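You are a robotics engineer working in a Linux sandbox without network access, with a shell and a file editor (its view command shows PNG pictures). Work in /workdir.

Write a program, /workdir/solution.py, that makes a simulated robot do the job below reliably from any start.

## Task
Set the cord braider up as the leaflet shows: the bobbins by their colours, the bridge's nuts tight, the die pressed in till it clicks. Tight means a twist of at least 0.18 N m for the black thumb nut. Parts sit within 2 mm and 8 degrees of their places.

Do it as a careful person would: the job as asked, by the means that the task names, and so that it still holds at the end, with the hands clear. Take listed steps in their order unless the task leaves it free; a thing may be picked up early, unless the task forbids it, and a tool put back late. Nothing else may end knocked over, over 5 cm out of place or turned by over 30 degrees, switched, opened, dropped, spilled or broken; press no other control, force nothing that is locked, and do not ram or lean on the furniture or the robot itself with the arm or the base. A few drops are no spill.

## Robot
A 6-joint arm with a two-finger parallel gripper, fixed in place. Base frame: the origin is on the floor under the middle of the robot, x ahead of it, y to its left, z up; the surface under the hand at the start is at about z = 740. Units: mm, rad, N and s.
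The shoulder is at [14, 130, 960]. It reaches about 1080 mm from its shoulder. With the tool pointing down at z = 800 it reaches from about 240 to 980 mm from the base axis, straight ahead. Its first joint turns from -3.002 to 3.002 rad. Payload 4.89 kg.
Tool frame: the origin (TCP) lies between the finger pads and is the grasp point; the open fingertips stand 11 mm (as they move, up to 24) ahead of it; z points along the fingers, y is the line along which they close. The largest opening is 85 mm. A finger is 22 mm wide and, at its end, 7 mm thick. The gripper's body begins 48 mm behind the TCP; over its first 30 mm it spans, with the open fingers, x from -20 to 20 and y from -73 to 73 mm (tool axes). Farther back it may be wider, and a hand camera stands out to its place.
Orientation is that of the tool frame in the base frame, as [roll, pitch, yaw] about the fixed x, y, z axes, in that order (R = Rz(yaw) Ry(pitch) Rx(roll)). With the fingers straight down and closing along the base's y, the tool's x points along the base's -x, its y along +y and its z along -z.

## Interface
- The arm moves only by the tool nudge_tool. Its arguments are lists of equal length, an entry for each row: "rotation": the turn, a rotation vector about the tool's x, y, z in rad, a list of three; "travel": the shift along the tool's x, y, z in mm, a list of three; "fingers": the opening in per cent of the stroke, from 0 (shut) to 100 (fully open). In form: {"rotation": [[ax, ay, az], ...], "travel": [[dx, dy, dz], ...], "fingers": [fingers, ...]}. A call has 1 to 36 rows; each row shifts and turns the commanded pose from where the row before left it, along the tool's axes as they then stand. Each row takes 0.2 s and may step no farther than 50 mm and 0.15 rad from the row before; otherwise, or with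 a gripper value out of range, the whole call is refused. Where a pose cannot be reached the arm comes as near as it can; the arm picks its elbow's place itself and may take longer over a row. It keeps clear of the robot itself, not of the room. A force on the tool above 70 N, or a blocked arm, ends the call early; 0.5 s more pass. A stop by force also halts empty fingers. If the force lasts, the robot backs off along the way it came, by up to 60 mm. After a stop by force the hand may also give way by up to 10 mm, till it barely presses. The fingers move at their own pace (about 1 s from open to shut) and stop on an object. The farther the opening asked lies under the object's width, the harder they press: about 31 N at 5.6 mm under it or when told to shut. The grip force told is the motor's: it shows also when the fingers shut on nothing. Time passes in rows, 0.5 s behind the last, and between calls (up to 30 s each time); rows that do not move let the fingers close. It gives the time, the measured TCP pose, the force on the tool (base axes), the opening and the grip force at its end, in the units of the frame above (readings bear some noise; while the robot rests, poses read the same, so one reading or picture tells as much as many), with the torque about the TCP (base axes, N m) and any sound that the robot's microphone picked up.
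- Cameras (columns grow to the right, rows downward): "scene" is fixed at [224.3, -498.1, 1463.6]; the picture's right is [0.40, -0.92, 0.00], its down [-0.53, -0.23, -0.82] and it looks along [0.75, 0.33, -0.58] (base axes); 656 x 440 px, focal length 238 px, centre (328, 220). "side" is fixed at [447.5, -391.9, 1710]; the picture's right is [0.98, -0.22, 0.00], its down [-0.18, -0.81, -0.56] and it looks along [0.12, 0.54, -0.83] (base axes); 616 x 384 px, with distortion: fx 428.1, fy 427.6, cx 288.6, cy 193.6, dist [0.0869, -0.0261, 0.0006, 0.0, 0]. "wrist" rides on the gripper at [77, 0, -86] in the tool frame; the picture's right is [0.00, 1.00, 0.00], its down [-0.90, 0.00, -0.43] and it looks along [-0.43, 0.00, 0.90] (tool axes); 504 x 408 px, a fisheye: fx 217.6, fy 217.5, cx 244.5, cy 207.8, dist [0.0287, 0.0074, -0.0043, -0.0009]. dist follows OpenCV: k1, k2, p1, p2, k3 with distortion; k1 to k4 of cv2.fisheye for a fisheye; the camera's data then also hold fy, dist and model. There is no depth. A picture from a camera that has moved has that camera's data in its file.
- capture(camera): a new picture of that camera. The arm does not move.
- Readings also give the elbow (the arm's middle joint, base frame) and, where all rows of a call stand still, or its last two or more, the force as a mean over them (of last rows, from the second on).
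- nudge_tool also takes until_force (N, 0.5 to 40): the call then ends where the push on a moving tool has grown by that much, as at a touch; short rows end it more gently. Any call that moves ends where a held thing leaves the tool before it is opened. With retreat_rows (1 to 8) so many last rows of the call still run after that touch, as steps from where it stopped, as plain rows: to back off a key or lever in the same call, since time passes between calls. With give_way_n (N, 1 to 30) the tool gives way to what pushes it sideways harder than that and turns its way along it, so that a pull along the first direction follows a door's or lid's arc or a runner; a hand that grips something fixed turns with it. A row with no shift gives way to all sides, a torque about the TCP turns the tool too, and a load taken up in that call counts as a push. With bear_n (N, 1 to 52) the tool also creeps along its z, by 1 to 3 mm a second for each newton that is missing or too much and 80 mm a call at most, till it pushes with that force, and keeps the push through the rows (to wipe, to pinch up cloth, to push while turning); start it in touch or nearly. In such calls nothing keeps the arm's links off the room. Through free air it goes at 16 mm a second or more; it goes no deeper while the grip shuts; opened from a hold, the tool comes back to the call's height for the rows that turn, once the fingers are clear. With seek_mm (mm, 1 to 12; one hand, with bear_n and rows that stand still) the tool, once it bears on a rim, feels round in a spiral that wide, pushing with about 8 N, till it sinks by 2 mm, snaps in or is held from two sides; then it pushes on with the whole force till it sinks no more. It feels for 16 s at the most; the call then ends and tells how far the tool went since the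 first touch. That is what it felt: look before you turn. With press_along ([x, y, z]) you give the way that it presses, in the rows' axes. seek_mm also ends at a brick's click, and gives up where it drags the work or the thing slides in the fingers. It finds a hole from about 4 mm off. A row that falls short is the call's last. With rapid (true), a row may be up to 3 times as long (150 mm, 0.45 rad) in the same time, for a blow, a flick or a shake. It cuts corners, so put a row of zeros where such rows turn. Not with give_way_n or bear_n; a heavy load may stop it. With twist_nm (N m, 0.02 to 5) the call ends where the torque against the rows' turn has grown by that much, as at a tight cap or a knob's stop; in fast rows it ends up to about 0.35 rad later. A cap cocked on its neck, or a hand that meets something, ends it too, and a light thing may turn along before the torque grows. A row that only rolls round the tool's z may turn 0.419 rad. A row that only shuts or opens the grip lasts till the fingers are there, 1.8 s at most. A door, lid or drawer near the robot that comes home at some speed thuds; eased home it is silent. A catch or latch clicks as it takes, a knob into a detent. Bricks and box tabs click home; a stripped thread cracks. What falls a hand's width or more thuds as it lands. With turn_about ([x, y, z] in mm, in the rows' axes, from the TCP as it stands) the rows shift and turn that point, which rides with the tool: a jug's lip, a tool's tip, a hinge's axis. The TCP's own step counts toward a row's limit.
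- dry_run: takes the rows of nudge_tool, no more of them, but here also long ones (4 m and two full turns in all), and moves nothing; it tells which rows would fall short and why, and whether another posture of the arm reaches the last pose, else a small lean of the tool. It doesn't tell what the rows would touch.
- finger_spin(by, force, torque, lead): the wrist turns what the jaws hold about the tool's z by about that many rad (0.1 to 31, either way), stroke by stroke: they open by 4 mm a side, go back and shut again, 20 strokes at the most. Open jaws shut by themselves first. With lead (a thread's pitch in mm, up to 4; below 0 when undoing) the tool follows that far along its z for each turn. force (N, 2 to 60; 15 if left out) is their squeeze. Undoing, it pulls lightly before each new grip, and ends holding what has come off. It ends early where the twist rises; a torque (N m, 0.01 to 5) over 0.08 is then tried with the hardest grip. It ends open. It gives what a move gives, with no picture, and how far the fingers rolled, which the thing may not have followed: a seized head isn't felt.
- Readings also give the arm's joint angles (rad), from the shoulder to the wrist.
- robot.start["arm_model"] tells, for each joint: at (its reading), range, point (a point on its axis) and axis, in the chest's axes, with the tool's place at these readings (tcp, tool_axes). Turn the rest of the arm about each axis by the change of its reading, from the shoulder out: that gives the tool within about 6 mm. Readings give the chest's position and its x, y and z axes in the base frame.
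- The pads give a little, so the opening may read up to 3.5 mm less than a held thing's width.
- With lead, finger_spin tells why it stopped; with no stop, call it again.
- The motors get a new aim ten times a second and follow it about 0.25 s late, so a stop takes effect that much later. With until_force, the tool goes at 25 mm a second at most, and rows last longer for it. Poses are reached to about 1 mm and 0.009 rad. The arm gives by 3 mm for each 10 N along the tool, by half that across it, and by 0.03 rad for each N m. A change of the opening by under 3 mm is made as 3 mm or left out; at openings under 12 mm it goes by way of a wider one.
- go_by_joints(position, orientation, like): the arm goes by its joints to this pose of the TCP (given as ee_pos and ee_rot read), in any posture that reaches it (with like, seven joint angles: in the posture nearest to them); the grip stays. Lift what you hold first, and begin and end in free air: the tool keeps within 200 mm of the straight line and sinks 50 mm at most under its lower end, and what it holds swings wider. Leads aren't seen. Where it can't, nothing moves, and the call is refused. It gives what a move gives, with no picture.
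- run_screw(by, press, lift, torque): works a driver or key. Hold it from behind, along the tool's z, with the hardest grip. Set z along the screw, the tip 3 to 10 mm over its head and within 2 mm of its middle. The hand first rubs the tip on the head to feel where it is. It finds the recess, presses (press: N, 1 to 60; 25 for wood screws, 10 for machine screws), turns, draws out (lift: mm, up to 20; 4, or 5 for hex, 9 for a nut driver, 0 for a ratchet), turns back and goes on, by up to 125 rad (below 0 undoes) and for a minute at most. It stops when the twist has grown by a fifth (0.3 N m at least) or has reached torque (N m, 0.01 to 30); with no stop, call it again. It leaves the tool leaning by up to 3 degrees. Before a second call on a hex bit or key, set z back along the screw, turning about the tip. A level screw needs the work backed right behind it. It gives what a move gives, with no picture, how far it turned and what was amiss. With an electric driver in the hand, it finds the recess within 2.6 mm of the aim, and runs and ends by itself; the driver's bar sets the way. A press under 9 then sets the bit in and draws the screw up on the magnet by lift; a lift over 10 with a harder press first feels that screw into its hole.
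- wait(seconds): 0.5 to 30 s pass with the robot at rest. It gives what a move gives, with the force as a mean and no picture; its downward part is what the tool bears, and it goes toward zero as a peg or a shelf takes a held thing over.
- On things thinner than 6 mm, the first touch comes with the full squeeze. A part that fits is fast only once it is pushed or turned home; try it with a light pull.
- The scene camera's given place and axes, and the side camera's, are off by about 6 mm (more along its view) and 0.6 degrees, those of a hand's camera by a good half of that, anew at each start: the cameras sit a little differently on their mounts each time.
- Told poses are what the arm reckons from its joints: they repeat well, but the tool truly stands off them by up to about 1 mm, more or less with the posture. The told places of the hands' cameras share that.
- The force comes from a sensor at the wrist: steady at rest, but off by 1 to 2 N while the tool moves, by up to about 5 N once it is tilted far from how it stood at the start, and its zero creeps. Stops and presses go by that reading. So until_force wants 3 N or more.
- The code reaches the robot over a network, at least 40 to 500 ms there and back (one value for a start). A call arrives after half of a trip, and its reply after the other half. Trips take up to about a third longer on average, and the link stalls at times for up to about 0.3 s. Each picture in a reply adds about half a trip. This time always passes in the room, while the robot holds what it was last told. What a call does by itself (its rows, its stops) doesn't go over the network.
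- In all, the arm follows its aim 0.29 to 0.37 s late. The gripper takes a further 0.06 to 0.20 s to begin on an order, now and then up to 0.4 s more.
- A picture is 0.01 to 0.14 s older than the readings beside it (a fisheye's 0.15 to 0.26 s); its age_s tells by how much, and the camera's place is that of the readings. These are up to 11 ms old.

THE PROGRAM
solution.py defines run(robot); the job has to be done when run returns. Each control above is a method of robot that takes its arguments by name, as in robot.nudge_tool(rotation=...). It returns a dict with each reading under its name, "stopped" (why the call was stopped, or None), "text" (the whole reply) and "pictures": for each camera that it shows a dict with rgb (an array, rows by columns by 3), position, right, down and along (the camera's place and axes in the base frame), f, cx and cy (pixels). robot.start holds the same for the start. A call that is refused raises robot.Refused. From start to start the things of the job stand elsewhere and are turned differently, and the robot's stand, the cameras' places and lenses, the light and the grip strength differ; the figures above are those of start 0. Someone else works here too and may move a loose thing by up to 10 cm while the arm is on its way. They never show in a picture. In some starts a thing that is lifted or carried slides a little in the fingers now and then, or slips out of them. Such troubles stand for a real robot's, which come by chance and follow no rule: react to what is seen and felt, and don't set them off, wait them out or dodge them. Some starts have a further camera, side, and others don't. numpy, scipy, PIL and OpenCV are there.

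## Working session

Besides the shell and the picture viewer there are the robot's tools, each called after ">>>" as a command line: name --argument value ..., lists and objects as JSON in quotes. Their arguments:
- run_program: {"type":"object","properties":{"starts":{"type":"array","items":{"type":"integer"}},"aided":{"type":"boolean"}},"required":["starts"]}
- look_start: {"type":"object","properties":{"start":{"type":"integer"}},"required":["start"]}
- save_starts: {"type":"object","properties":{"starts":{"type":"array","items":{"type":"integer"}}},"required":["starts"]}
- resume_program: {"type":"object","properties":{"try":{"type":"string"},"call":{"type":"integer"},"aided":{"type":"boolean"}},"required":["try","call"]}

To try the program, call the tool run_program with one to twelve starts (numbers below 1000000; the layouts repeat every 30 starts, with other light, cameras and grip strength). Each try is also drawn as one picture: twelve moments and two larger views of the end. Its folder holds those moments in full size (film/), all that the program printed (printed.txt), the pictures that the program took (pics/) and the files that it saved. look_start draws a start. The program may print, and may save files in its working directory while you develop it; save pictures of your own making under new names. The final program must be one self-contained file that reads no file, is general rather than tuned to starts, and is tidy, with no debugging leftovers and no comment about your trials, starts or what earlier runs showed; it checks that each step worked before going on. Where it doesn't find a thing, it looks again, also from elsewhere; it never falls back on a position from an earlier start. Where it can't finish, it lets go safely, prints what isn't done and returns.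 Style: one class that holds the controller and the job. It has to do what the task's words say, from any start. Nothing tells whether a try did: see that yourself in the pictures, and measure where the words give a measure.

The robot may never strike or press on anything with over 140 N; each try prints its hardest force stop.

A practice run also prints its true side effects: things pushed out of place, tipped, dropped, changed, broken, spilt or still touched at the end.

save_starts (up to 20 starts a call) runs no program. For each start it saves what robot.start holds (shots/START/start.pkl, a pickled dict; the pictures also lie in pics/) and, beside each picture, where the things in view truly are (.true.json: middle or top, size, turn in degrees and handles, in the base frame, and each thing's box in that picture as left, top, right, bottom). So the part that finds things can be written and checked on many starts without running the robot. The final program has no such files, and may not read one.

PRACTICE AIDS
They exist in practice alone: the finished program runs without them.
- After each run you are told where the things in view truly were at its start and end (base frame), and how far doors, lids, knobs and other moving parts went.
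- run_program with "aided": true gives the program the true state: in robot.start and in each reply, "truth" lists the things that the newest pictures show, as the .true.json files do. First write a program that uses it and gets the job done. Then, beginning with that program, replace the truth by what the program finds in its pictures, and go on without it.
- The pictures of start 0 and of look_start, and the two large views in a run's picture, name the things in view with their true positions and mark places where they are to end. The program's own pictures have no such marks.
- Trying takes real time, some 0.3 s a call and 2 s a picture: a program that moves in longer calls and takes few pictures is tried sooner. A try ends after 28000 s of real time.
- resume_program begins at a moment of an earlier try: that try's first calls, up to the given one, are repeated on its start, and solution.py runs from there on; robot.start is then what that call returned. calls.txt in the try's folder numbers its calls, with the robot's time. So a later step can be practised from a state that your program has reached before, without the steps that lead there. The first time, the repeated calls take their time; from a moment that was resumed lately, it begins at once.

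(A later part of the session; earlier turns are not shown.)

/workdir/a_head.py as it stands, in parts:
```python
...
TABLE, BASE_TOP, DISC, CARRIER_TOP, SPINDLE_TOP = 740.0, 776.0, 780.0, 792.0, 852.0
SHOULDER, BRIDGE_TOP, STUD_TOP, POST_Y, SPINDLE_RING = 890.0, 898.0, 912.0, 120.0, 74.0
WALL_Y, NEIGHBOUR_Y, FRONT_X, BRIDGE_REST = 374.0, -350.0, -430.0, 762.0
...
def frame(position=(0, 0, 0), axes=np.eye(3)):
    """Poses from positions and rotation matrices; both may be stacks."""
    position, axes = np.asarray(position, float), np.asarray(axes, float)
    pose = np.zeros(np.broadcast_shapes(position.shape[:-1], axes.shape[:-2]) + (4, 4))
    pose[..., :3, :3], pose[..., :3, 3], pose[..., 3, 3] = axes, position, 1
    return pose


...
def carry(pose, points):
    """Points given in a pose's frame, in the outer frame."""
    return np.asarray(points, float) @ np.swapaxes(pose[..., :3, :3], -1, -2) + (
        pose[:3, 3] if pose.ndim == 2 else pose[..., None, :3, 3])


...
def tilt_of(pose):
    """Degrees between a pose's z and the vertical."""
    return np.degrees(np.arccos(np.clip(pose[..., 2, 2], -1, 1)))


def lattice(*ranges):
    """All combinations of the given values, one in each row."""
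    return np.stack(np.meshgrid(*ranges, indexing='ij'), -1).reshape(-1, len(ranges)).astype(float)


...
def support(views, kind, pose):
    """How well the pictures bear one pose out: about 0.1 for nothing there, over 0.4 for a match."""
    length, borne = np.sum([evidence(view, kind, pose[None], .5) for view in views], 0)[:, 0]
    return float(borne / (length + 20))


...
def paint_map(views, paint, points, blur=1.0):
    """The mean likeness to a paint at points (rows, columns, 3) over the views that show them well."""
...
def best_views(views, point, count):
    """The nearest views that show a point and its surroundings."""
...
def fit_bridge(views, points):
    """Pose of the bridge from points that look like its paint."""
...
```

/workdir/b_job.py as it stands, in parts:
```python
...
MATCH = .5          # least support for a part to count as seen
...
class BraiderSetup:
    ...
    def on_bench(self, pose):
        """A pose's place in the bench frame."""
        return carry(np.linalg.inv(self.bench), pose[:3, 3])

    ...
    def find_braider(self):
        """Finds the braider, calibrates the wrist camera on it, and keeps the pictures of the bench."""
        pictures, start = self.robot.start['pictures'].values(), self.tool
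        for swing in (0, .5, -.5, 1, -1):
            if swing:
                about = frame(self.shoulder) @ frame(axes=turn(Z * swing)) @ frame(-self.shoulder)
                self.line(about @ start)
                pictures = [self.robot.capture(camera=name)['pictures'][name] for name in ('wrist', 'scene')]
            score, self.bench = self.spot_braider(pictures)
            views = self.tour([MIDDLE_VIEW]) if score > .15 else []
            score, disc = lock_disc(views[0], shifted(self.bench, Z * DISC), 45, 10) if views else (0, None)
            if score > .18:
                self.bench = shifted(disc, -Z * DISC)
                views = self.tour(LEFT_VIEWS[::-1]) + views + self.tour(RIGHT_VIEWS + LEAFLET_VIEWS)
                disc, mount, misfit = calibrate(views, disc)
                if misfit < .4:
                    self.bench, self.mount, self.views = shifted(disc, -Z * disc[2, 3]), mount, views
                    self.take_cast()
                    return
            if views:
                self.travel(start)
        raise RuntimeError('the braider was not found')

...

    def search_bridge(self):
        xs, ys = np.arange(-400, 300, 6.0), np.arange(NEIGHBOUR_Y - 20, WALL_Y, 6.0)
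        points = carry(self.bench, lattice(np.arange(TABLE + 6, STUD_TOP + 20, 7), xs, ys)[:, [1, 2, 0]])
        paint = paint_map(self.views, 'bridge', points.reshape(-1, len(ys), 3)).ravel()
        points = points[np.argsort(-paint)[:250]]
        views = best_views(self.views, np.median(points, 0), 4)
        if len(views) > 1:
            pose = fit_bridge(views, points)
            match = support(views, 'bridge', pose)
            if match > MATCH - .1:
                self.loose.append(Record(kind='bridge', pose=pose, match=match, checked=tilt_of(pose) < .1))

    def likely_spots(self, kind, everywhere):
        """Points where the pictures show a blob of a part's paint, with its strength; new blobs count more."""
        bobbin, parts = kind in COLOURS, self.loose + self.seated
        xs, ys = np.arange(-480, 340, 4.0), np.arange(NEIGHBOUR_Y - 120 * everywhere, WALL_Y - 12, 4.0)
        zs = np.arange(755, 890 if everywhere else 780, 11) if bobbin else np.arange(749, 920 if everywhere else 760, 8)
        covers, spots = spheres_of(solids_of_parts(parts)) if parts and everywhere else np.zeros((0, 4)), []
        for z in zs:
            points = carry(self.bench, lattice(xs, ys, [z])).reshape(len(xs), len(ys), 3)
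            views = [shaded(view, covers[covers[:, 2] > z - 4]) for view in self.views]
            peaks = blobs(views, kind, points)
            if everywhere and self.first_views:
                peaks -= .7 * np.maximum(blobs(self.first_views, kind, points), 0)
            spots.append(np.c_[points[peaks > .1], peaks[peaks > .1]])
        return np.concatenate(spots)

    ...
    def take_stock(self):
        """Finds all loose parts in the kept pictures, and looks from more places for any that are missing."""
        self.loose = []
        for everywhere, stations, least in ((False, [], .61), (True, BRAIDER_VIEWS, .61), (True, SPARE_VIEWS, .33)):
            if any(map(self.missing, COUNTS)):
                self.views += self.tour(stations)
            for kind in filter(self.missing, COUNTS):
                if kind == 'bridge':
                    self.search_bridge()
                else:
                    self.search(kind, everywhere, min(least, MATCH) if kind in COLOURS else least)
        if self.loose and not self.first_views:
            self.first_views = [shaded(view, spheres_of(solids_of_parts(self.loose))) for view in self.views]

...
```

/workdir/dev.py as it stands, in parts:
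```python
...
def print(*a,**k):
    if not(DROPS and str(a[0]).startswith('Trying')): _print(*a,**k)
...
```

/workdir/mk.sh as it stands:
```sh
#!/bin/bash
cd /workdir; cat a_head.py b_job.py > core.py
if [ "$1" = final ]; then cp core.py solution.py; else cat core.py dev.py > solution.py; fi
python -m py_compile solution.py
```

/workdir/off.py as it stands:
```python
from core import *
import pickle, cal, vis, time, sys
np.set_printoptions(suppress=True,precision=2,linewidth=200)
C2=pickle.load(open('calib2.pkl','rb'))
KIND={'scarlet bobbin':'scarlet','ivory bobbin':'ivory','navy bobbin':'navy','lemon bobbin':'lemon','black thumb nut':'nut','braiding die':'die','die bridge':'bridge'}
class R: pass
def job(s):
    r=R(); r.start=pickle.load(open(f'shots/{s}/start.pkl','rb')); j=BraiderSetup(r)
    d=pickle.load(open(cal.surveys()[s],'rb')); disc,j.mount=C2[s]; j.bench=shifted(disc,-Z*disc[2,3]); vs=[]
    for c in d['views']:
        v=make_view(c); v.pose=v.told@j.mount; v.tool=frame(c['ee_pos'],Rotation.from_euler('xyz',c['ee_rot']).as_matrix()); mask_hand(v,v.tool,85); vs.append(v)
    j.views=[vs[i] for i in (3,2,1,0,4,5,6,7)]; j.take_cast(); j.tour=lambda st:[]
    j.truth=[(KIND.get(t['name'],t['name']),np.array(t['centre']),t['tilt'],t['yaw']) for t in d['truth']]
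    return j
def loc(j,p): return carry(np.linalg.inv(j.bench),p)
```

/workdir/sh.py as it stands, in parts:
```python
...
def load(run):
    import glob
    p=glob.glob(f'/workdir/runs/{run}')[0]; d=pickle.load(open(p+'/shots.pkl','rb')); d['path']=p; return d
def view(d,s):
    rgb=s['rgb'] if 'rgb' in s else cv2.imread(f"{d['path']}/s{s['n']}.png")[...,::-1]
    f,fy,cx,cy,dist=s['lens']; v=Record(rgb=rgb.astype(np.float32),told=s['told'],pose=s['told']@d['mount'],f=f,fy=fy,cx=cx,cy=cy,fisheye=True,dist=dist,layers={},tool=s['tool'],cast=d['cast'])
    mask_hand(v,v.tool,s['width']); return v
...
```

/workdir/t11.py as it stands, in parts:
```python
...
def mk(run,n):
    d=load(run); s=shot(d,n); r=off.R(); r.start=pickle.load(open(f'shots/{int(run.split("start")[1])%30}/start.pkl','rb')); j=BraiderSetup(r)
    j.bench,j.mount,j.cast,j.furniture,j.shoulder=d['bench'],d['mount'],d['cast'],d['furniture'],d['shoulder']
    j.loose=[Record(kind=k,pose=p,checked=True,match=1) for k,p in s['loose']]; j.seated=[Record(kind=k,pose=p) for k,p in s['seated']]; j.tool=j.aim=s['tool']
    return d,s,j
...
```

```bash
cd /workdir; cat lg.sh; grep -n "HEARD" runs/037_start47/log.txt | head; grep -n -E "take_off|lay_over|turn_bridge|RAISED|press_home|inspect|look_round" runs/037_start47/log.txt | cut -c1-220 | head -70
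```

```text
#!/bin/bash
# short digest of a run's logs
for f in /workdir/runs/$1*/log.txt; do echo "== $f $(tail -1 $f | cut -d' ' -f1,2)"; grep -E 'RAISED|INJECT|REFUSED|Error|limit|blocked|>> (set_down|make_way)|review|feel_in' $f | grep -v -E '^\S+ \S+ +(fit) RAISED' | cut -c1-${2:-150}; done
13:[25 1546s]  look_round -> None   cpu8
18:[34 1562s]   inspect -> None {kind=die pose=[ -0.1  -0.4 899.8]T0}ERR[ 0.05  0.27 -0.16] T0/0  cpu3
31:[46 1580s]   press_home -> None   cpu0
32:[46 1580s]    >> take_off ({kind=die pose=[  0.   0. 901.]T0})
51:[60 1601s]    take_off -> None   cpu1
52:[60 1601s]    >> take_off ({kind=nut pose=[   0. -120.  905.]T0})
85:[88 1832s]    take_off -> None   cpu1
86:[88 1832s]    >> take_off ({kind=nut pose=[ -0. 120. 905.]T0})
118:[115 2047s]    take_off -> None   cpu1
119:[115 2047s]    >> take_off ({kind=bridge pose=[  0.   0. 894.]T0})
146:[147 2111s]      look_round -> None   cpu4
147:[147 2111s]     lay_over -> None   cpu4
148:[147 2111s]    take_off -> None   cpu4
149:[147 2111s]   turn_bridge -> None   cpu7
156:[157 2133s]   inspect RAISED the bridge part is not where it was 
169:[175 2158s]   look_round -> None   cpu4
173:[184 2177s]   inspect RAISED the bridge part is not where it was 
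187:[203 2208s]   look_round -> None   cpu4
192:[213 2232s]   inspect RAISED the bridge part is not where it was 
205:[231 2256s]   look_round -> None   cpu4
210:[241 2280s]   inspect RAISED the bridge part is not where it was 
223:[259 2305s]   look_round -> None   cpu4
228:[269 2328s]   inspect RAISED the bridge part is not where it was 
242:[288 2355s]   look_round -> None   cpu4
247:[298 2378s]   inspect RAISED the bridge part is not where it was 
248:[298 2378s]  fit RAISED the bridge part could not be fitted 
251:    j.recover(); j.look_round(); j.work_through(steps[:12])
```

View /workdir/runs/037_start47/film.png

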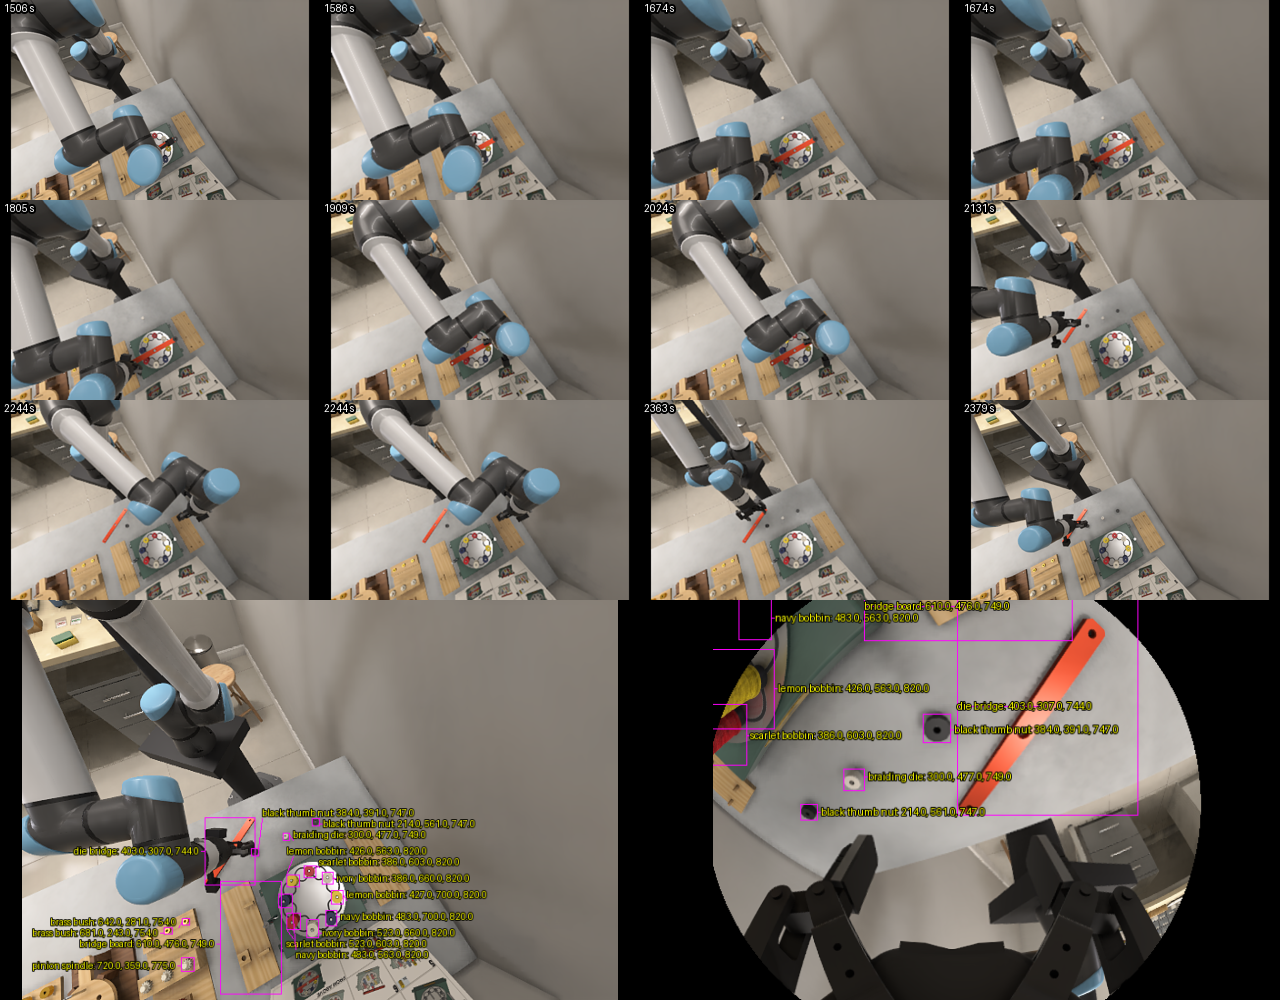

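```bash
cd /workdir; sed -n 119,175p runs/037_start47/log.txt | cut -c1-260; cat t11.py; grep -n "def fit_bridge" -A42 a_head.py
```

```text
[115 2047s]    >> take_off ({kind=bridge pose=[  0.   0. 894.]T0})
[115 2047s]     plan_grasp -> {tool=[ -0.  -97.3 903.3]T125 lift=50 width=24 tilt=0 seats=False} ERR[-0.18  0.6   0.  ] T0/180  cpu0
[116 2049s]      . nudge_ 1 40.697674418604656  pos [214.6 560.1 831.8] F [ 0.6  0.1 -0.1] Tz 0.03 w 33.6 g 0.0 q6 -1.206   
[117 2057s]      . nudge_ 35 40.697674418604656  pos [561.3 525.1 940.9] F [ 0.5 -0.7  0. ] Tz -0.06 w 33.6 g 0.2 q6 0.908   
[119 2058s]      sees bridge True 0.82 [ 1.56 -0.63 -1.81] ERR[ 1.39 -0.03 -1.81] T0/180
[120 2059s]      . nudge_ 1 40.697674418604656  pos [543.4 543.2 920. ] F [ 0.2 -0.9 -0.3] Tz -0.11 w 33.6 g 0.0 q6 0.941   
[121 2061s]      . nudge_ 1 40.697674418604656 {'until_force': 6} pos [524.9 562.6 901.5] F [ 0.3 -1.   0.8] Tz -0.12 w 33.6 g 0.1 q6 0.988   
[122 2062s]      . nudge_ 1 0.0  pos [524.8 562.5 901.7] F [ 0.8 -0.3  1.3] Tz -0.08 w 24.0 g 38.9 q6 0.99   
[123 2065s]      . nudge_ 2 0.0 {'until_force': 20} pos [524.7 562.4 951.5] F [ 0.5 -1.  -1.5] Tz -0.11 w 24.0 g 39.1 q6 0.993   
[123 2065s]     pick -> None   cpu0
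[124 2072s]      . nudge_ 28 0.0  pos [441.6 300.9 963.9] F [ 0.4  0.4 -0.2] Tz 0.01 w 24.0 g 39.6 q6 0.578   
[125 2074s]      . nudge_ 1 0.0 {'until_force': 3} pos [442.  301.  947.1] F [-0.3  0.   0.9] Tz 0.08 w 24.0 g 38.8 q6 0.576 stopped in row 1: the force on the tool changed by as much as was asked; the commanded pose now lies on the row's line, as far along as
[126 2083s]      . nudge_ 8 0.0 {'until_force': 15} pos [330.2 320.2 769.6] F [ 0.7 -0.2  2.1] Tz 0.07 w 24.0 g 38.8 q6 0.717   
[127 2084s]      . nudge_ 1 40.697674418604656  pos [330.2 320.2 769.7] F [0.1 0.  1.2] Tz 0.04 w 34.4 g 0.0 q6 0.716   
[128 2086s]      . nudge_ 2 40.697674418604656  pos [329.8 319.9 834.3] F [0.5 0.1 0. ] Tz 0.02 w 34.4 g 0.0 q6 0.716   
[129 2087s]      . nudge_ 1 100.0  pos [329.9 320.  834.4] F [0.4 0.1 0. ] Tz 0.01 w 85.2 g 0.0 q6 0.716   
[130 2091s]      . nudge_ 14 100.0  pos [ 348.6  793.8 1002.8] F [ 0.8 -0.1  0.6] Tz 0.02 w 85.2 g 0.0 q6 -0.595   
[133 2095s]      . nudge_ 12 100.0  pos [331.3 822.6 980.9] F [ 0.6 -0.8  0.8] Tz 0.02 w 85.2 g 0.1 q6 1.0   
[136 2099s]      . nudge_ 6 100.0  pos [240.  742.4 984.3] F [ 1.3 -0.3  0.1] Tz 0.05 w 85.2 g 0.0 q6 0.375   
[139 2102s]      . nudge_ 6 100.0  pos [ 417.6  594.1 1003.7] F [0.6 0.1 0.4] Tz 0.04 w 85.2 g 0.0 q6 0.047   
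[142 2106s]      . nudge_ 9 100.0  pos [535.4 545.9 993.5] F [ 0.5 -0.6  0.8] Tz 0.04 w 85.2 g 0.1 q6 -1.337   
[145 2110s]      . nudge_ 9 100.0  pos [587.5 438.5 954.7] F [1.  0.  0.7] Tz 0.04 w 85.2 g 0.0 q6 -0.291   
[147 2111s]       take_stock -> None N=12
      {kind=bridge pose=[-249.5 -131.6  809.6]T63} 0.55 ERR[-31.66  55.12  65.6 ] T63/0 
      {kind=nut pose=[-220.1  120.4  747. ]T0} 0.90 ERR[0.03 0.13 0.  ] T0/0 
      {kind=nut pose=[-219.9 -120.3  747. ]T0} 0.89 ERR[0.32 0.11 0.  ] T0/0 
      {kind=die pose=[-220.6    0.1  749.9]T10} 0.80 ERR[-1.3  -1.29  0.88] T10/0  cpu3
[147 2111s]      look_round -> None   cpu4
[147 2111s]     lay_over -> None   cpu4
[147 2111s]    take_off -> None   cpu4
[147 2111s]   turn_bridge -> None   cpu7
[147 2111s]  fit -> None   cpu10
[147 2111s]  >> fit (bridge, [  0.   0. 894.]T0)
[148 2117s]      . nudge_ 9 100.0  pos [357.6 348.9 874.1] F [ 0.3 -0.9  1.5] Tz 0.07 w 85.2 g 0.0 q6 -0.255   
[151 2122s]      . nudge_ 13 100.0  pos [355.1 371.3 874.2] F [ 0.1 -0.1  0.9] Tz 0.07 w 85.2 g 0.0 q6 1.295   
[154 2131s]      . nudge_ 36 100.0  pos [389.  367.1 950.2] F [-0.1 -0.3  0.3] Tz 0.01 w 85.2 g 0.1 q6 -2.892   
[155 2132s]      . nudge_ 3 100.0  pos [388.8 367.1 874.7] F [0.3 0.1 1.1] Tz 0.02 w 85.2 g 0.0 q6 -2.89   
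[157 2133s]   inspect RAISED the bridge part is not where it was 
[157 2133s]   recover -> None   cpu0
[158 2138s]      . nudge_ 15 100.0  pos [ 348.1  793.1 1004.4] F [ 0.4 -0.7  0.5] Tz 0.03 w 85.2 g 0.1 q6 -0.599   
[161 2142s]      . nudge_ 12 100.0  pos [331.8 822.1 981.7] F [ 1.3 -0.3  0.6] Tz 0.03 w 85.2 g 0.1 q6 1.007   
[164 2146s]      . nudge_ 6 100.0  pos [239.9 742.6 984.2] F [0.7 0.  0.6] Tz 0.03 w 85.2 g 0.0 q6 0.37   
[167 2149s]      . nudge_ 6 100.0  pos [ 418.2  594.1 1004.5] F [-0.1 -0.2  0.5] Tz 0.04 w 85.2 g 0.0 q6 0.047   
[170 2153s]      . nudge_ 9 100.0  pos [535.3 545.7 993.8] F [ 0.3 -1.   0.9] Tz 0.03 w 85.2 g 0.1 q6 -1.34   
[173 2157s]      . nudge_ 9 100.0  pos [587.1 438.7 954.8] F [0.8 0.1 0.3] Tz 0.04 w 85.2 g 0.0 q6 -0.29   
[175 2158s]    take_stock -> None N=12
      {kind=bridge pose=[-260.9 -127.7  814.1]T54} 0.55 ERR[-42.45  49.81  70.11] T54/0 
      {kind=nut pose=[-220.3  120.3  747. ]T0} 0.89 ERR[-0.04  0.02  0.  ] T0/0 
      {kind=nut pose=[-219.5 -120.2  747. ]T0} 0.88 ERR[0.48 0.43 0.  ] T0/0 
      {kind=die pose=[-219.4   -0.1  749.5]T0} 0.79 ERR[-0.28 -0.59  0.51] T0/0  cpu4
[175 2158s]   look_round -> None   cpu4
[176 2164s]      . nudge_ 10 100.0  pos [347.6 343.6 878.2] F [0.9 0.3 1.1] Tz 0.04 w 85.2 g 0.0 q6 -0.244   
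[179 2169s]      . nudge_ 13 100.0  pos [344.2 366.4 878.9] F [ 0.6 -0.4  0.1] Tz 0.07 w 85.2 g 0.1 q6 1.295   
[182 2176s]      . nudge_ 21 100.0  pos [370.1 373.4 879. ] F [ 0.2 -0.3  0.4] Tz 0.04 w 85.2 g 0.1 q6 2.786   
[184 2177s]   inspect RAISED the bridge part is not where it was 
[185 2180s]      . nudge_ 2 100.0 {'until_force': 15} pos [377.5 386.2 921.8] F [-0.1 -0.7  0.4] Tz 0.03 w 85.2 g 0.0 q6 2.794   
[185 2180s]   recover -> None   cpu0
from sh import *
import off
def mk(run,n):
    d=load(run); s=shot(d,n); r=off.R(); r.start=pickle.load(open(f'shots/{int(run.split("start")[1])%30}/start.pkl','rb')); j=BraiderSetup(r)
    j.bench,j.mount,j.cast,j.furniture,j.shoulder=d['bench'],d['mount'],d['cast'],d['furniture'],d['shoulder']
    j.loose=[Record(kind=k,pose=p,checked=True,match=1) for k,p in s['loose']]; j.seated=[Record(kind=k,pose=p) for k,p in s['seated']]; j.tool=j.aim=s['tool']
    return d,s,j
if __name__=='__main__':
  for n,pos in ((110,(1040.7,364.7,803.2)),(165,(1028.7,356.5,815.8)),(192,(1028.7,358.5,844.3)),(218,(1031.9,359.9,830.6)),(245,(1028.1,352.1,834.7)),(272,(1041.9,378.1,822.3)),(300,None)):
    d,s,j=mk('020_start28',n)
    for p in (s['tool'][:3,3],pos):
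        if p is None: continue
        t=frame(p,s['tool'][:3,:3]); a=posture(t[None],j.shoulder); sol=j.obstacles()
        g=np.array([[gaps(a.centres[:,i:i+1],a.radii[i:i+1],[q],200)[0] for q in sol] for i in range(len(a.radii))])
        i,k=np.unravel_index(g.argmin(),g.shape)
        print(n,'spare',a.spare,'min',g.min().round(1),'sphere',i,carry(np.linalg.inv(j.bench),a.centres[0,i]),'solid',k,j.on_bench(sol[k].pose), 'end',carry(np.linalg.inv(j.bench),a.centres[0,8]),'elbow',carry(np.linalg.inv(j.bench),a.centres[0,-1]))
463:def fit_bridge(views, points):
464-    """Pose of the bridge from points that look like its paint."""
465-    random, size = np.random.default_rng(0), SHAPES['bridge'].size
466-    starts, ends = points[random.integers(len(points), size=(2, 200))]
467-    rays = points - starts[:, None]
468-    near = np.linalg.norm(np.cross(rays, unit(ends - starts + .1)[:, None]), axis=-1) < 15
469-    points = points[near[near.sum(1).argmax()]]
470-    along = np.linalg.svd(points - points.mean(0), full_matrices=False)[2][0]
471-    across = unit(np.cross(Z, along))
472-    pose = frame(points.mean(0), np.c_[along, across, np.cross(along, across)])
473-    slides, rises, rolls = lattice(np.arange(-60, 61, 6), (-6, -3, 0, 3), np.radians(np.arange(-60, 91, 30))).T
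474-    seeds = pose @ frame(np.outer(slides, X) + np.outer(rises, Z), turn(np.outer(rolls, X)))
475-    seed = seeds[merit(views, 'bridge', seeds, size[2] / 2).argmax()]
476-    x, y, z = seed[:3, :3].T
477-    ways = freedom([3 * x, 2 * y, 2 * z], [.15 * x, .02 * y, .02 * z])
478-    pose = refine(views, 'bridge', seed, ways, (3, 2, 1, .5))[0]
479-    rest = min(BRIDGE_REST, TABLE + size[2] / 2, key=lambda height: abs(height - pose[2, 3]))
480-    level = frame(np.r_[pose[:2, 3], rest], turn(Z * math.atan2(pose[1, 0], pose[0, 0])))
481-    level = refine(views, 'bridge', level, freedom([2 * X, 2 * Y], [.01 * Z]), (2, 1, .5))[0]
482-    return level if support(views, 'bridge', level) > support(views, 'bridge', pose) - .08 else pose
483-
484-
485-def edge_places(image, pixels, normals, reach, is_line=False):
486-    """Where along each normal the picture steps down, or shows a dark line; and which ones are clear."""
487-    steps = np.arange(-reach - 2, reach + 2.01, .25)
488-    cut = cv2.remap(image, (pixels[:, None] + steps[:, None] * normals[:, None]).astype(np.float32),
489-                    None, cv2.INTER_CUBIC)
490-    line = 2 * (np.minimum(cut[:, 2:-14], cut[:, 14:-2]) - cut[:, 8:-8])
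491-    strength = np.where(np.reshape(is_line, (-1, 1)), line, cut[:, 5:-11] - cut[:, 11:-5])
492-    top = np.clip(strength.argmax(1), 1, strength.shape[1] - 2)
493-    a, b, c = (strength[np.arange(len(top)), top + i] for i in (-1, 0, 1))
494-    offset = steps[8:-8][top] + .25 * np.clip((a - c) / (2 * (a - 2 * b + c) - 1e-9), -1, 1)
495-    return pixels + offset[:, None] * normals, (b > 12) & (b >= a) & (b >= c)
496-
497-
498-def trace(view, image, marks, pose, reach):
499-    """Measures marks (points, tangents, darker sides, line flags), given in a pose, in a picture."""
500-    points, tangents, darker, is_line = marks
501-    pixels, along, aside = (project(view, carry(pose, points + d)) for d in (0, tangents, darker))
502-    normals = unit(along - pixels)[:, ::-1] * [-1, 1]
503-    normals *= np.sign(((aside - pixels) * normals).sum(1))[:, None]
504-    places, good = edge_places(image, pixels, normals, reach, is_line)
505-    return points[good], places[good], normals[good]
```

```bash
cd /workdir; cat sh.py; cat t22.py; grep -n "def paint_map" -A22 a_head.py; grep -n "def best_views" -A14 a_head.py; grep -n "NEIGHBOUR_Y\b" a_head.py
```

```text
from core import *
import pickle, vis, sys
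np.set_printoptions(suppress=True,precision=2,linewidth=200)
KIND={'scarlet bobbin':'scarlet','ivory bobbin':'ivory','navy bobbin':'navy','lemon bobbin':'lemon','black thumb nut':'nut','braiding die':'die','die bridge':'bridge'}
def load(run):
    import glob
    p=glob.glob(f'/workdir/runs/{run}')[0]; d=pickle.load(open(p+'/shots.pkl','rb')); d['path']=p; return d
def view(d,s):
    rgb=s['rgb'] if 'rgb' in s else cv2.imread(f"{d['path']}/s{s['n']}.png")[...,::-1]
    f,fy,cx,cy,dist=s['lens']; v=Record(rgb=rgb.astype(np.float32),told=s['told'],pose=s['told']@d['mount'],f=f,fy=fy,cx=cx,cy=cy,fisheye=True,dist=dist,layers={},tool=s['tool'],cast=d['cast'])
    mask_hand(v,v.tool,s['width']); return v
def shot(d,n): return min(d['shots'],key=lambda s:abs(s['n']-n))
def truth(s,kind,near):
    c=[t for t in s['truth'] or [] if KIND.get(t['name'])==kind]
    return min(c,key=lambda t:np.linalg.norm(np.array(t['centre'])-near)) if c else None
def crop(v,pt,half=50,z=4,draw=(),gamma=1):
    c=project(v,np.asarray(pt,float)[None])[0]; x,y=int(c[0]),int(c[1]); im=np.pad(v.rgb,((300,300),(300,300),(0,0)))[y-half+300:y+half+300,x-half+300:x+half+300]
    im=(255*(np.clip(im,0,255)/255)**gamma).astype(np.uint8); im=vis.up(im,z)
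    for kind,pose,col in draw:
        eye=carry(np.linalg.inv(pose),v.pose[:3,3])[None]; si,no,le,sil=outline(SHAPES[kind],eye); px=lens(v,si[0]@pose[:3,:3].T@v.pose[:3,:3])
        for p,l in zip(px,le[0]):
            if l>0: cv2.circle(im,(int((p[0]-x+half+.5)*z),int((p[1]-y+half+.5)*z)),1,col,-1)
    return im
from t21 import *
import core; core.DEBUG=1
cases=(('032_start30',653,'nut',(20,-148,751)),('032_start30',1460,'die',(-122,-12,751)),('032_start34',535,'nut',(143,65,753)),('032_start34',810,'die',(-16,5,791)),('032_start43',840,'die',(0,0,790)))
run,n,kind,pt=cases[int(sys.argv[1])]
d,s,j=mk(run,n); ss=round_views(d,n); s=ss[-1]; j.views=[view(d,s) for s in ss]; t=truth(s,kind,carry(d['bench'],pt)); c=np.array(t['centre'])
first=[s for s in d['shots'] if 'find_braider' in s['tag']]; s1=[s for s in d['shots'] if s['loose'] and len(s['loose'])==12][0]
j.first_views=[shaded(view(d,s),spheres_of(solids_of_parts([Record(kind=k,pose=p) for k,p in s1['loose']]))) for s in first]
d,s,j2=mk(run,n+8); j.loose=[p for p in j2.loose if p.kind!=kind or apart(p.pose,frame(carry(d['bench'],(0,0,750))))<300 and min(np.linalg.norm(p.pose[:3,3]-t['centre']) for t in s['truth'] if KIND.get(t['name'])==kind)<6 and apart(p.pose,frame(c))>20]
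print(run,kind,j.on_bench(frame(c)),j.missing(kind))
for ev in (0,1):
    print('  ev',ev); j.search(kind,ev,9)
351:def paint_map(views, paint, points, blur=1.0):
352-    """The mean likeness to a paint at points (rows, columns, 3) over the views that show them well."""
353-    total, count = 0, .3
354-    for view in views:
355-        pixels, rays = project(view, points), points - view.pose[:3, 3]
356-        weight = sample(view.clear, pixels) * np.minimum(-unit(rays)[..., 2] / .8, 1) ** 4
357-        total = total + weight * sample(cv2.GaussianBlur(likeness(view, paint), (0, 0), blur), pixels)
358-        count = count + weight
359-    return (total / count).astype(np.float32)
360-
361-
362-def blobs(views, kind, points):
363-    """How much a turned part's paint stands out from its surroundings at points 4 mm apart."""
364-    paint, size = paint_map(views, kind, points), 2.2 if kind in COLOURS else 1.3
365-    return cv2.GaussianBlur(paint, (0, 0), size) - .8 * cv2.GaussianBlur(paint, (0, 0), 3 * size)
366-
367-
368-def find_rectangle(image, pitch, size, hole=0.0):
369-    """Score, place (mm from the map's first cell) and turn of a rectangle in a map of rows along x."""
370-    cells = np.arange(-int(math.hypot(*size) / 2 / pitch) - 8, int(math.hypot(*size) / 2 / pitch) + 9) * pitch
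371-    x, y = np.meshgrid(cells, cells, indexing='ij')
372-    best = (-1.0, None, None)
373-    for angle in np.radians(np.arange(0, 180, 4)):
386:def best_views(views, point, count):
387-    """The nearest views that show a point and its surroundings."""
388-    around = point + lattice((-12, 12), (-12, 12), (0,))[None]
389-    ranks = []
390-    for view in views:
391-        ray = point - view.pose[:3, 3]
392-        shown = sample(view.clear, project(view, around)).mean()
393-        ranks.append(np.linalg.norm(ray) * (2 + unit(ray)[2]) / max(shown, .01) if shown > .4 else np.inf)
394-    return [views[i] for i in np.argsort(ranks)[:count] if ranks[i] < np.inf]
395-
396-
397-def axis_choices(kind):
398-    """Leans that cover all ways in which a turned part can lie."""
399-    leans = [np.zeros(3)]
400-    for tilt in np.radians(np.arange(22.5, 91 if kind in COLOURS else 181, 22.5)):
23:WALL_Y, NEIGHBOUR_Y, FRONT_X, BRIDGE_REST = 374.0, -350.0, -430.0, 762.0
```

```bash
cd /workdir; cp a_head.py v/a_head_5.py; cp b_job.py v/b_job_5.py; cat t21.py | head -20
python - <<'E'
s=open('b_job.py').read()
a=s.index("    def search_bridge(self):"); b=s.index("    def likely_spots(")
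s=s[:a]+'''    def search_bridge(self, least):
        """Adds the bridge, if the kept pictures show it well enough: on the table, on its rests, or anywhere."""
        xs, ys = np.arange(FRONT_X, 300, 6.0), np.arange(NEIGHBOUR_Y - 60, WALL_Y, 6.0)
        points = carry(self.bench, lattice(np.arange(TABLE + 6, STUD_TOP + 20, 7), xs, ys)[:, [1, 2, 0]])
        paint, found = paint_map(self.views, 'bridge', points.reshape(-1, len(ys), 3)).ravel(), []
        for height, span, count in ((BRIDGE_REST, 4, 120), (TABLE + 4, 4, 120), (TABLE, math.inf, 250)):
            strongest = points[np.argsort(-paint * (abs(points[:, 2] - height - 2) < span))[:count]]
            views = best_views(self.views, np.median(strongest, 0), 4)
            if len(views) > 1:
                pose = fit_bridge(views, strongest)
                found.append(Record(kind='bridge', pose=pose, match=support(views, 'bridge', pose),
                                    checked=tilt_of(pose) < .1))
        self.loose += sorted((part for part in found if part.match > least), key=lambda part: -part.match)[:1]

'''+s[b:]
s=s.replace("self.search_bridge()","self.search_bridge(max(least, MATCH - .1))")
s=s.replace("if score > .15 else []","if score > .35 else []")
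s=s.replace("DEBUG=0\n","")
import re
s=re.sub(r"            print\('    cand'.*\n","",s)
open('b_job.py','w').write(s)
E
./mk.sh
cat > t27.py <<'E'
from t21 import *
import glob,time
for run in sorted(glob.glob('runs/*/shots.pkl')):
    run=run.split('/')[1]
    if int(run[:3])<int(sys.argv[1]) or int(run[:3])>int(sys.argv[2]): continue
    try: d=load(run)
    except Exception as e: continue
    ns=[]
    sh=d['shots']
    first=[s for s in sh if 'find_braider' in s['tag']]
    groups=[first] if first else []
    cur=[]
    for s in sh:
        if s['tag'].endswith('look_round'): 
            if len(cur)==6: groups.append(cur); cur=[]
            cur.append(s)
        elif cur: groups.append(cur); cur=[]
    seen=[]
    for g in groups:
        ts=[t for s in g for t in s['truth'] or [] if t['name']=='die bridge']
        if not ts: continue
        c=np.array(ts[-1]['centre'])
        if c[2]>880 or sum(np.linalg.norm(c-q)<3 for q in seen)>=1+(run[:3]=='037')*2: continue
        seen.append(c)
        try: d_,s,j=mk(run,g[-1]['n'])
        except Exception as e: print(run,e); continue
        j.views=[view(d,s) for s in g]; j.loose=[]; t0=time.time(); j.search_bridge(0)
        p=j.loose[0] if j.loose else None
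        print(run,g[-1]['n'],j.on_bench(frame(c)).round(),p and (round(p.match,2),(p.pose[:3,3]-c).round(1),round(float(tilt_of(p.pose)))),round(time.time()-t0,1),flush=True)
E
OMP_NUM_THREADS=1 python t27.py 26 37
```

```text
from t11 import *
def round_views(d,n):
    c=[s for s in d['shots'] if s['n']<=n and 'look_round' in s['tag']]
    out=[c[-1]]
    for s in c[-2::-1]:
        if out[-1]['n']-s['n']>5: break
        out.append(s)
    return out[::-1]
if __name__=='__main__':
  for run,n,kind,pt in (('032_start30',653,'nut',(20,-148,751)),('032_start30',1460,'die',(-122,-12,751)),('032_start34',535,'nut',(143,65,753)),('032_start34',810,'die',(-16,5,791)),('032_start43',840,'die',(0,0,790))):
    d,s,j=mk(run,n); ss=round_views(d,n); s=ss[-1]; vs=[view(d,s) for s in ss]; t=truth(s,kind,carry(d['bench'],pt)); c=np.array(t['centre'])
    j.loose=[]
    print(run,kind,[s['n'] for s in ss],j.on_bench(frame(c)),t['tilt'])
    for k in (6,len(vs)):
        pts=c+lattice(np.arange(-40,41,4.),np.arange(-40,41,4.),[0]).reshape(21,21,3); p=paint_map(vs[:k],kind,pts); pk=cv2.GaussianBlur(p,(0,0),1.3)-.8*cv2.GaussianBlur(p,(0,0),3.9)
        b=best_views(j.unhidden(vs[:k],c),c,4); pose=fit_part(b,kind,c+(2,2,2),3)
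        print('   views',k,'paint',p[9:12,9:12].max().round(2),'peak',pk[9:12,9:12].max().round(2),'n',len(b),'fit',pose[:3,3]-c,tilt_of(pose).round(),'support',round(support(b,kind,pose),2),[round(support([v],kind,pose),2) for v in b])
    part=Record(kind=kind,pose=pose,checked=True); j.loose=[part]; g=j.plan_grasp(part); print('   grasp',g is not None,'slide',j.plan_slide(part) is not None)
026_start32 24 [  -1. -193.  762.] (0.77, array([ 0.2, -0.6,  0. ]), 0) 2.3
026_start35 24 [ -96. -215.  762.] (0.78, array([-1.1, -0.2,  0. ]), 0) 2.1
026_start39 24 [   1. -192.  762.] (0.76, array([-0.8, -1.1,  0. ]), 0) 2.2
026_start45 24 [ -13. -207.  762.] (0.8, array([ 1. , -0.4,  0. ]), 0) 2.0
026_start46 24 [ -92. -189.  762.] (0.77, array([-0.6,  0. ,  0. ]), 0) 2.3
026_start49 24 [   1. -192.  762.] (0.72, array([-1.2, -0.4,  0. ]), 0) 2.0
026_start53 24 [   1. -182.  762.] (0.72, array([-0. , -0.7,  0. ]), 0) 2.0
026_start58 24 [   1. -194.  762.] (0.82, array([-0.9,  1.1,  0. ]), 0) 2.2
028_start31 24 [   5. -194.  762.] (0.76, array([-1.1, -0.2,  0. ]), 0) 2.1
028_start33 24 [   0. -192.  762.] (0.79, array([ 0.3, -1.1,  0. ]), 0) 2.1
028_start33 348 [  -1. -148.  747.] (0.5, array([ 0. , -0.9, -3. ]), 0) 1.8
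028_start33 380 [  12. -149.  747.] (0.51, array([ 2.9, -1.4, 15. ]), 0) 1.8
028_start33 411 [  33. -152.  747.] (0.57, array([ 1. , -1. , 10.7]), 39) 1.8
028_start33 516 [  33. -161.  746.] (0.61, array([ 1.1, -1.3, -2. ]), 0) 1.9
028_start33 560 [  51. -160.  746.] (0.63, array([ 1.4, -0.9, -2. ]), 0) 1.9
028_start33 641 [  50. -169.  746.] (0.66, array([ 0.2, -1.6, -2. ]), 0) 1.9
028_start36 24 [ -99. -188.  762.] (0.83, array([-0.8, -0.1,  0. ]), 0) 2.0
028_start37 24 [  -1. -192.  762.] (0.8, array([1.4, 0.3, 0. ]), 0) 2.0
028_start40 24 [ -55. -201.  762.] (0.81, array([0.2, 0.9, 0. ]), 0) 2.0
028_start40 275 [ -48. -156.  747.] (0.57, array([ 0.3,  0.8, -3. ]), 0) 1.9
028_start40 301 [ -48. -164.  746.] (0.65, array([ 0.6,  0.1, -2. ]), 0) 1.9
028_start40 327 [ -37. -165.  746.] (0.65, array([ 1. ,  0.2, -2. ]), 0) 2.0
028_start40 352 [ -11. -162.  746.] (0.6, array([ 1.2,  1.2, -2. ]), 0) 1.9
028_start40 377 [  11. -161.  746.] (0.58, array([ 1.3,  1.1, -2. ]), 0) 1.8
028_start40 428 [   9. -158.  746.] (0.57, array([ 0.5,  1.1, -2. ]), 0) 2.0
028_start40 505 [  30. -157.  746.] (0.61, array([ 1.5,  1.2, -2. ]), 0) 1.8
028_start40 581 [  50. -197.  748.] (0.62, array([ 0.8, -0.6, -4. ]), 0) 1.9
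028_start40 613 [  46. -181.  744.] (0.71, array([ 0.2, -0.6,  0. ]), 0) 1.8
028_start40 645 [  47. -185.  744.] (0.65, array([ 0.7, -0.3,  0. ]), 0) 1.9
028_start41 24 [   6. -201.  762.] (0.8, array([ 0.4, -1.2,  0. ]), 0) 2.2
031_start33 18 [  -1. -148.  747.] (0.5, array([ 0.1, -0.7, -3. ]), 0) 1.9
031_start33 51 [ -17. -152.  749.] (0.55, array([ 0.3,  0.1, -5. ]), 0) 1.9
031_start33 78 [-176. -136.  746.] (0.69, array([-0.2, -1. , -2. ]), 0) 2.1
032_start30 24 [   4. -183.  762.] (0.72, array([-1.1,  0.9,  0. ]), 0) 2.0
032_start30 335 [   3. -178.  762.] (0.69, array([-0.6,  1.5,  0. ]), 0) 2.2
032_start30 364 [  26. -180.  762.] (0.67, array([0.3, 1.3, 0. ]), 0) 1.8
032_start34 24 [   0. -178.  762.] (0.76, array([ 0.1, -0.3,  0. ]), 0) 2.0
032_start43 24 [ -65. -233.  762.] (0.84, array([-0.1,  0.8,  0. ]), 0) 2.1
032_start43 345 [ -53. -194.  755.] (0.75, array([ 1. , -0.3, -2. ]), 5) 2.0
032_start44 24 [  -0. -192.  762.] (0.78, array([-0.6, -0.2,  0. ]), 0) 2.1
032_start44 576 [  9. -41. 792.] (0.54, array([-0.8, -2.9, -1.4]), 82) 1.8
032_start47 24 [  -1. -193.  762.] (0.78, array([0.4, 0.1, 0. ]), 0) 2.2
032_start47 443 [ -3. -18. 792.] (0.56, array([ 2.7, -1.8, -1.7]), 88) 1.9
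032_start48 24 [  -2. -187.  762.] (0.79, array([0.6, 0.7, 0. ]), 0) 2.1
032_start48 413 [  -4. -184.  762.] (0.74, array([1.3, 1.4, 0. ]), 0) 1.9
032_start50 24 [   5. -189.  762.] (0.76, array([-0.5,  2.1,  0. ]), 0) 1.9
032_start50 333 [-42. -33. 853.] (0.77, array([-0.5,  0.2, -3.3]), 26) 2.0
032_start50 439 [-68. -71. 792.] (0.63, array([-0.9,  5.1, -2.1]), 76) 2.0
032_start51 24 [   2. -193.  762.] (0.75, array([-2.1,  0.4,  0. ]), 0) 2.1
032_start51 472 [  6. -33. 792.] (0.56, array([  1.5, -12.9,  -3.8]), 90) 2.0
033_start47 27 [ -2. -18. 792.] (0.58, array([ 0.5,  0.1, -0.1]), 86) 2.1
033_start47 85 [-236.    2.  744.] (0.76, array([ 0., -0.,  0.]), 0) 1.9
037_start47 147 [-266. -193.  744.] (0.77, array([0.4, 0.1, 0. ]), 0) 1.7
037_start47 175 [-266. -193.  744.] (0.77, array([ 0.5, -0.1,  0. ]), 0) 1.5
037_start47 203 [-266. -193.  744.] (0.77, array([-0., -0.,  0.]), 0) 1.5
```

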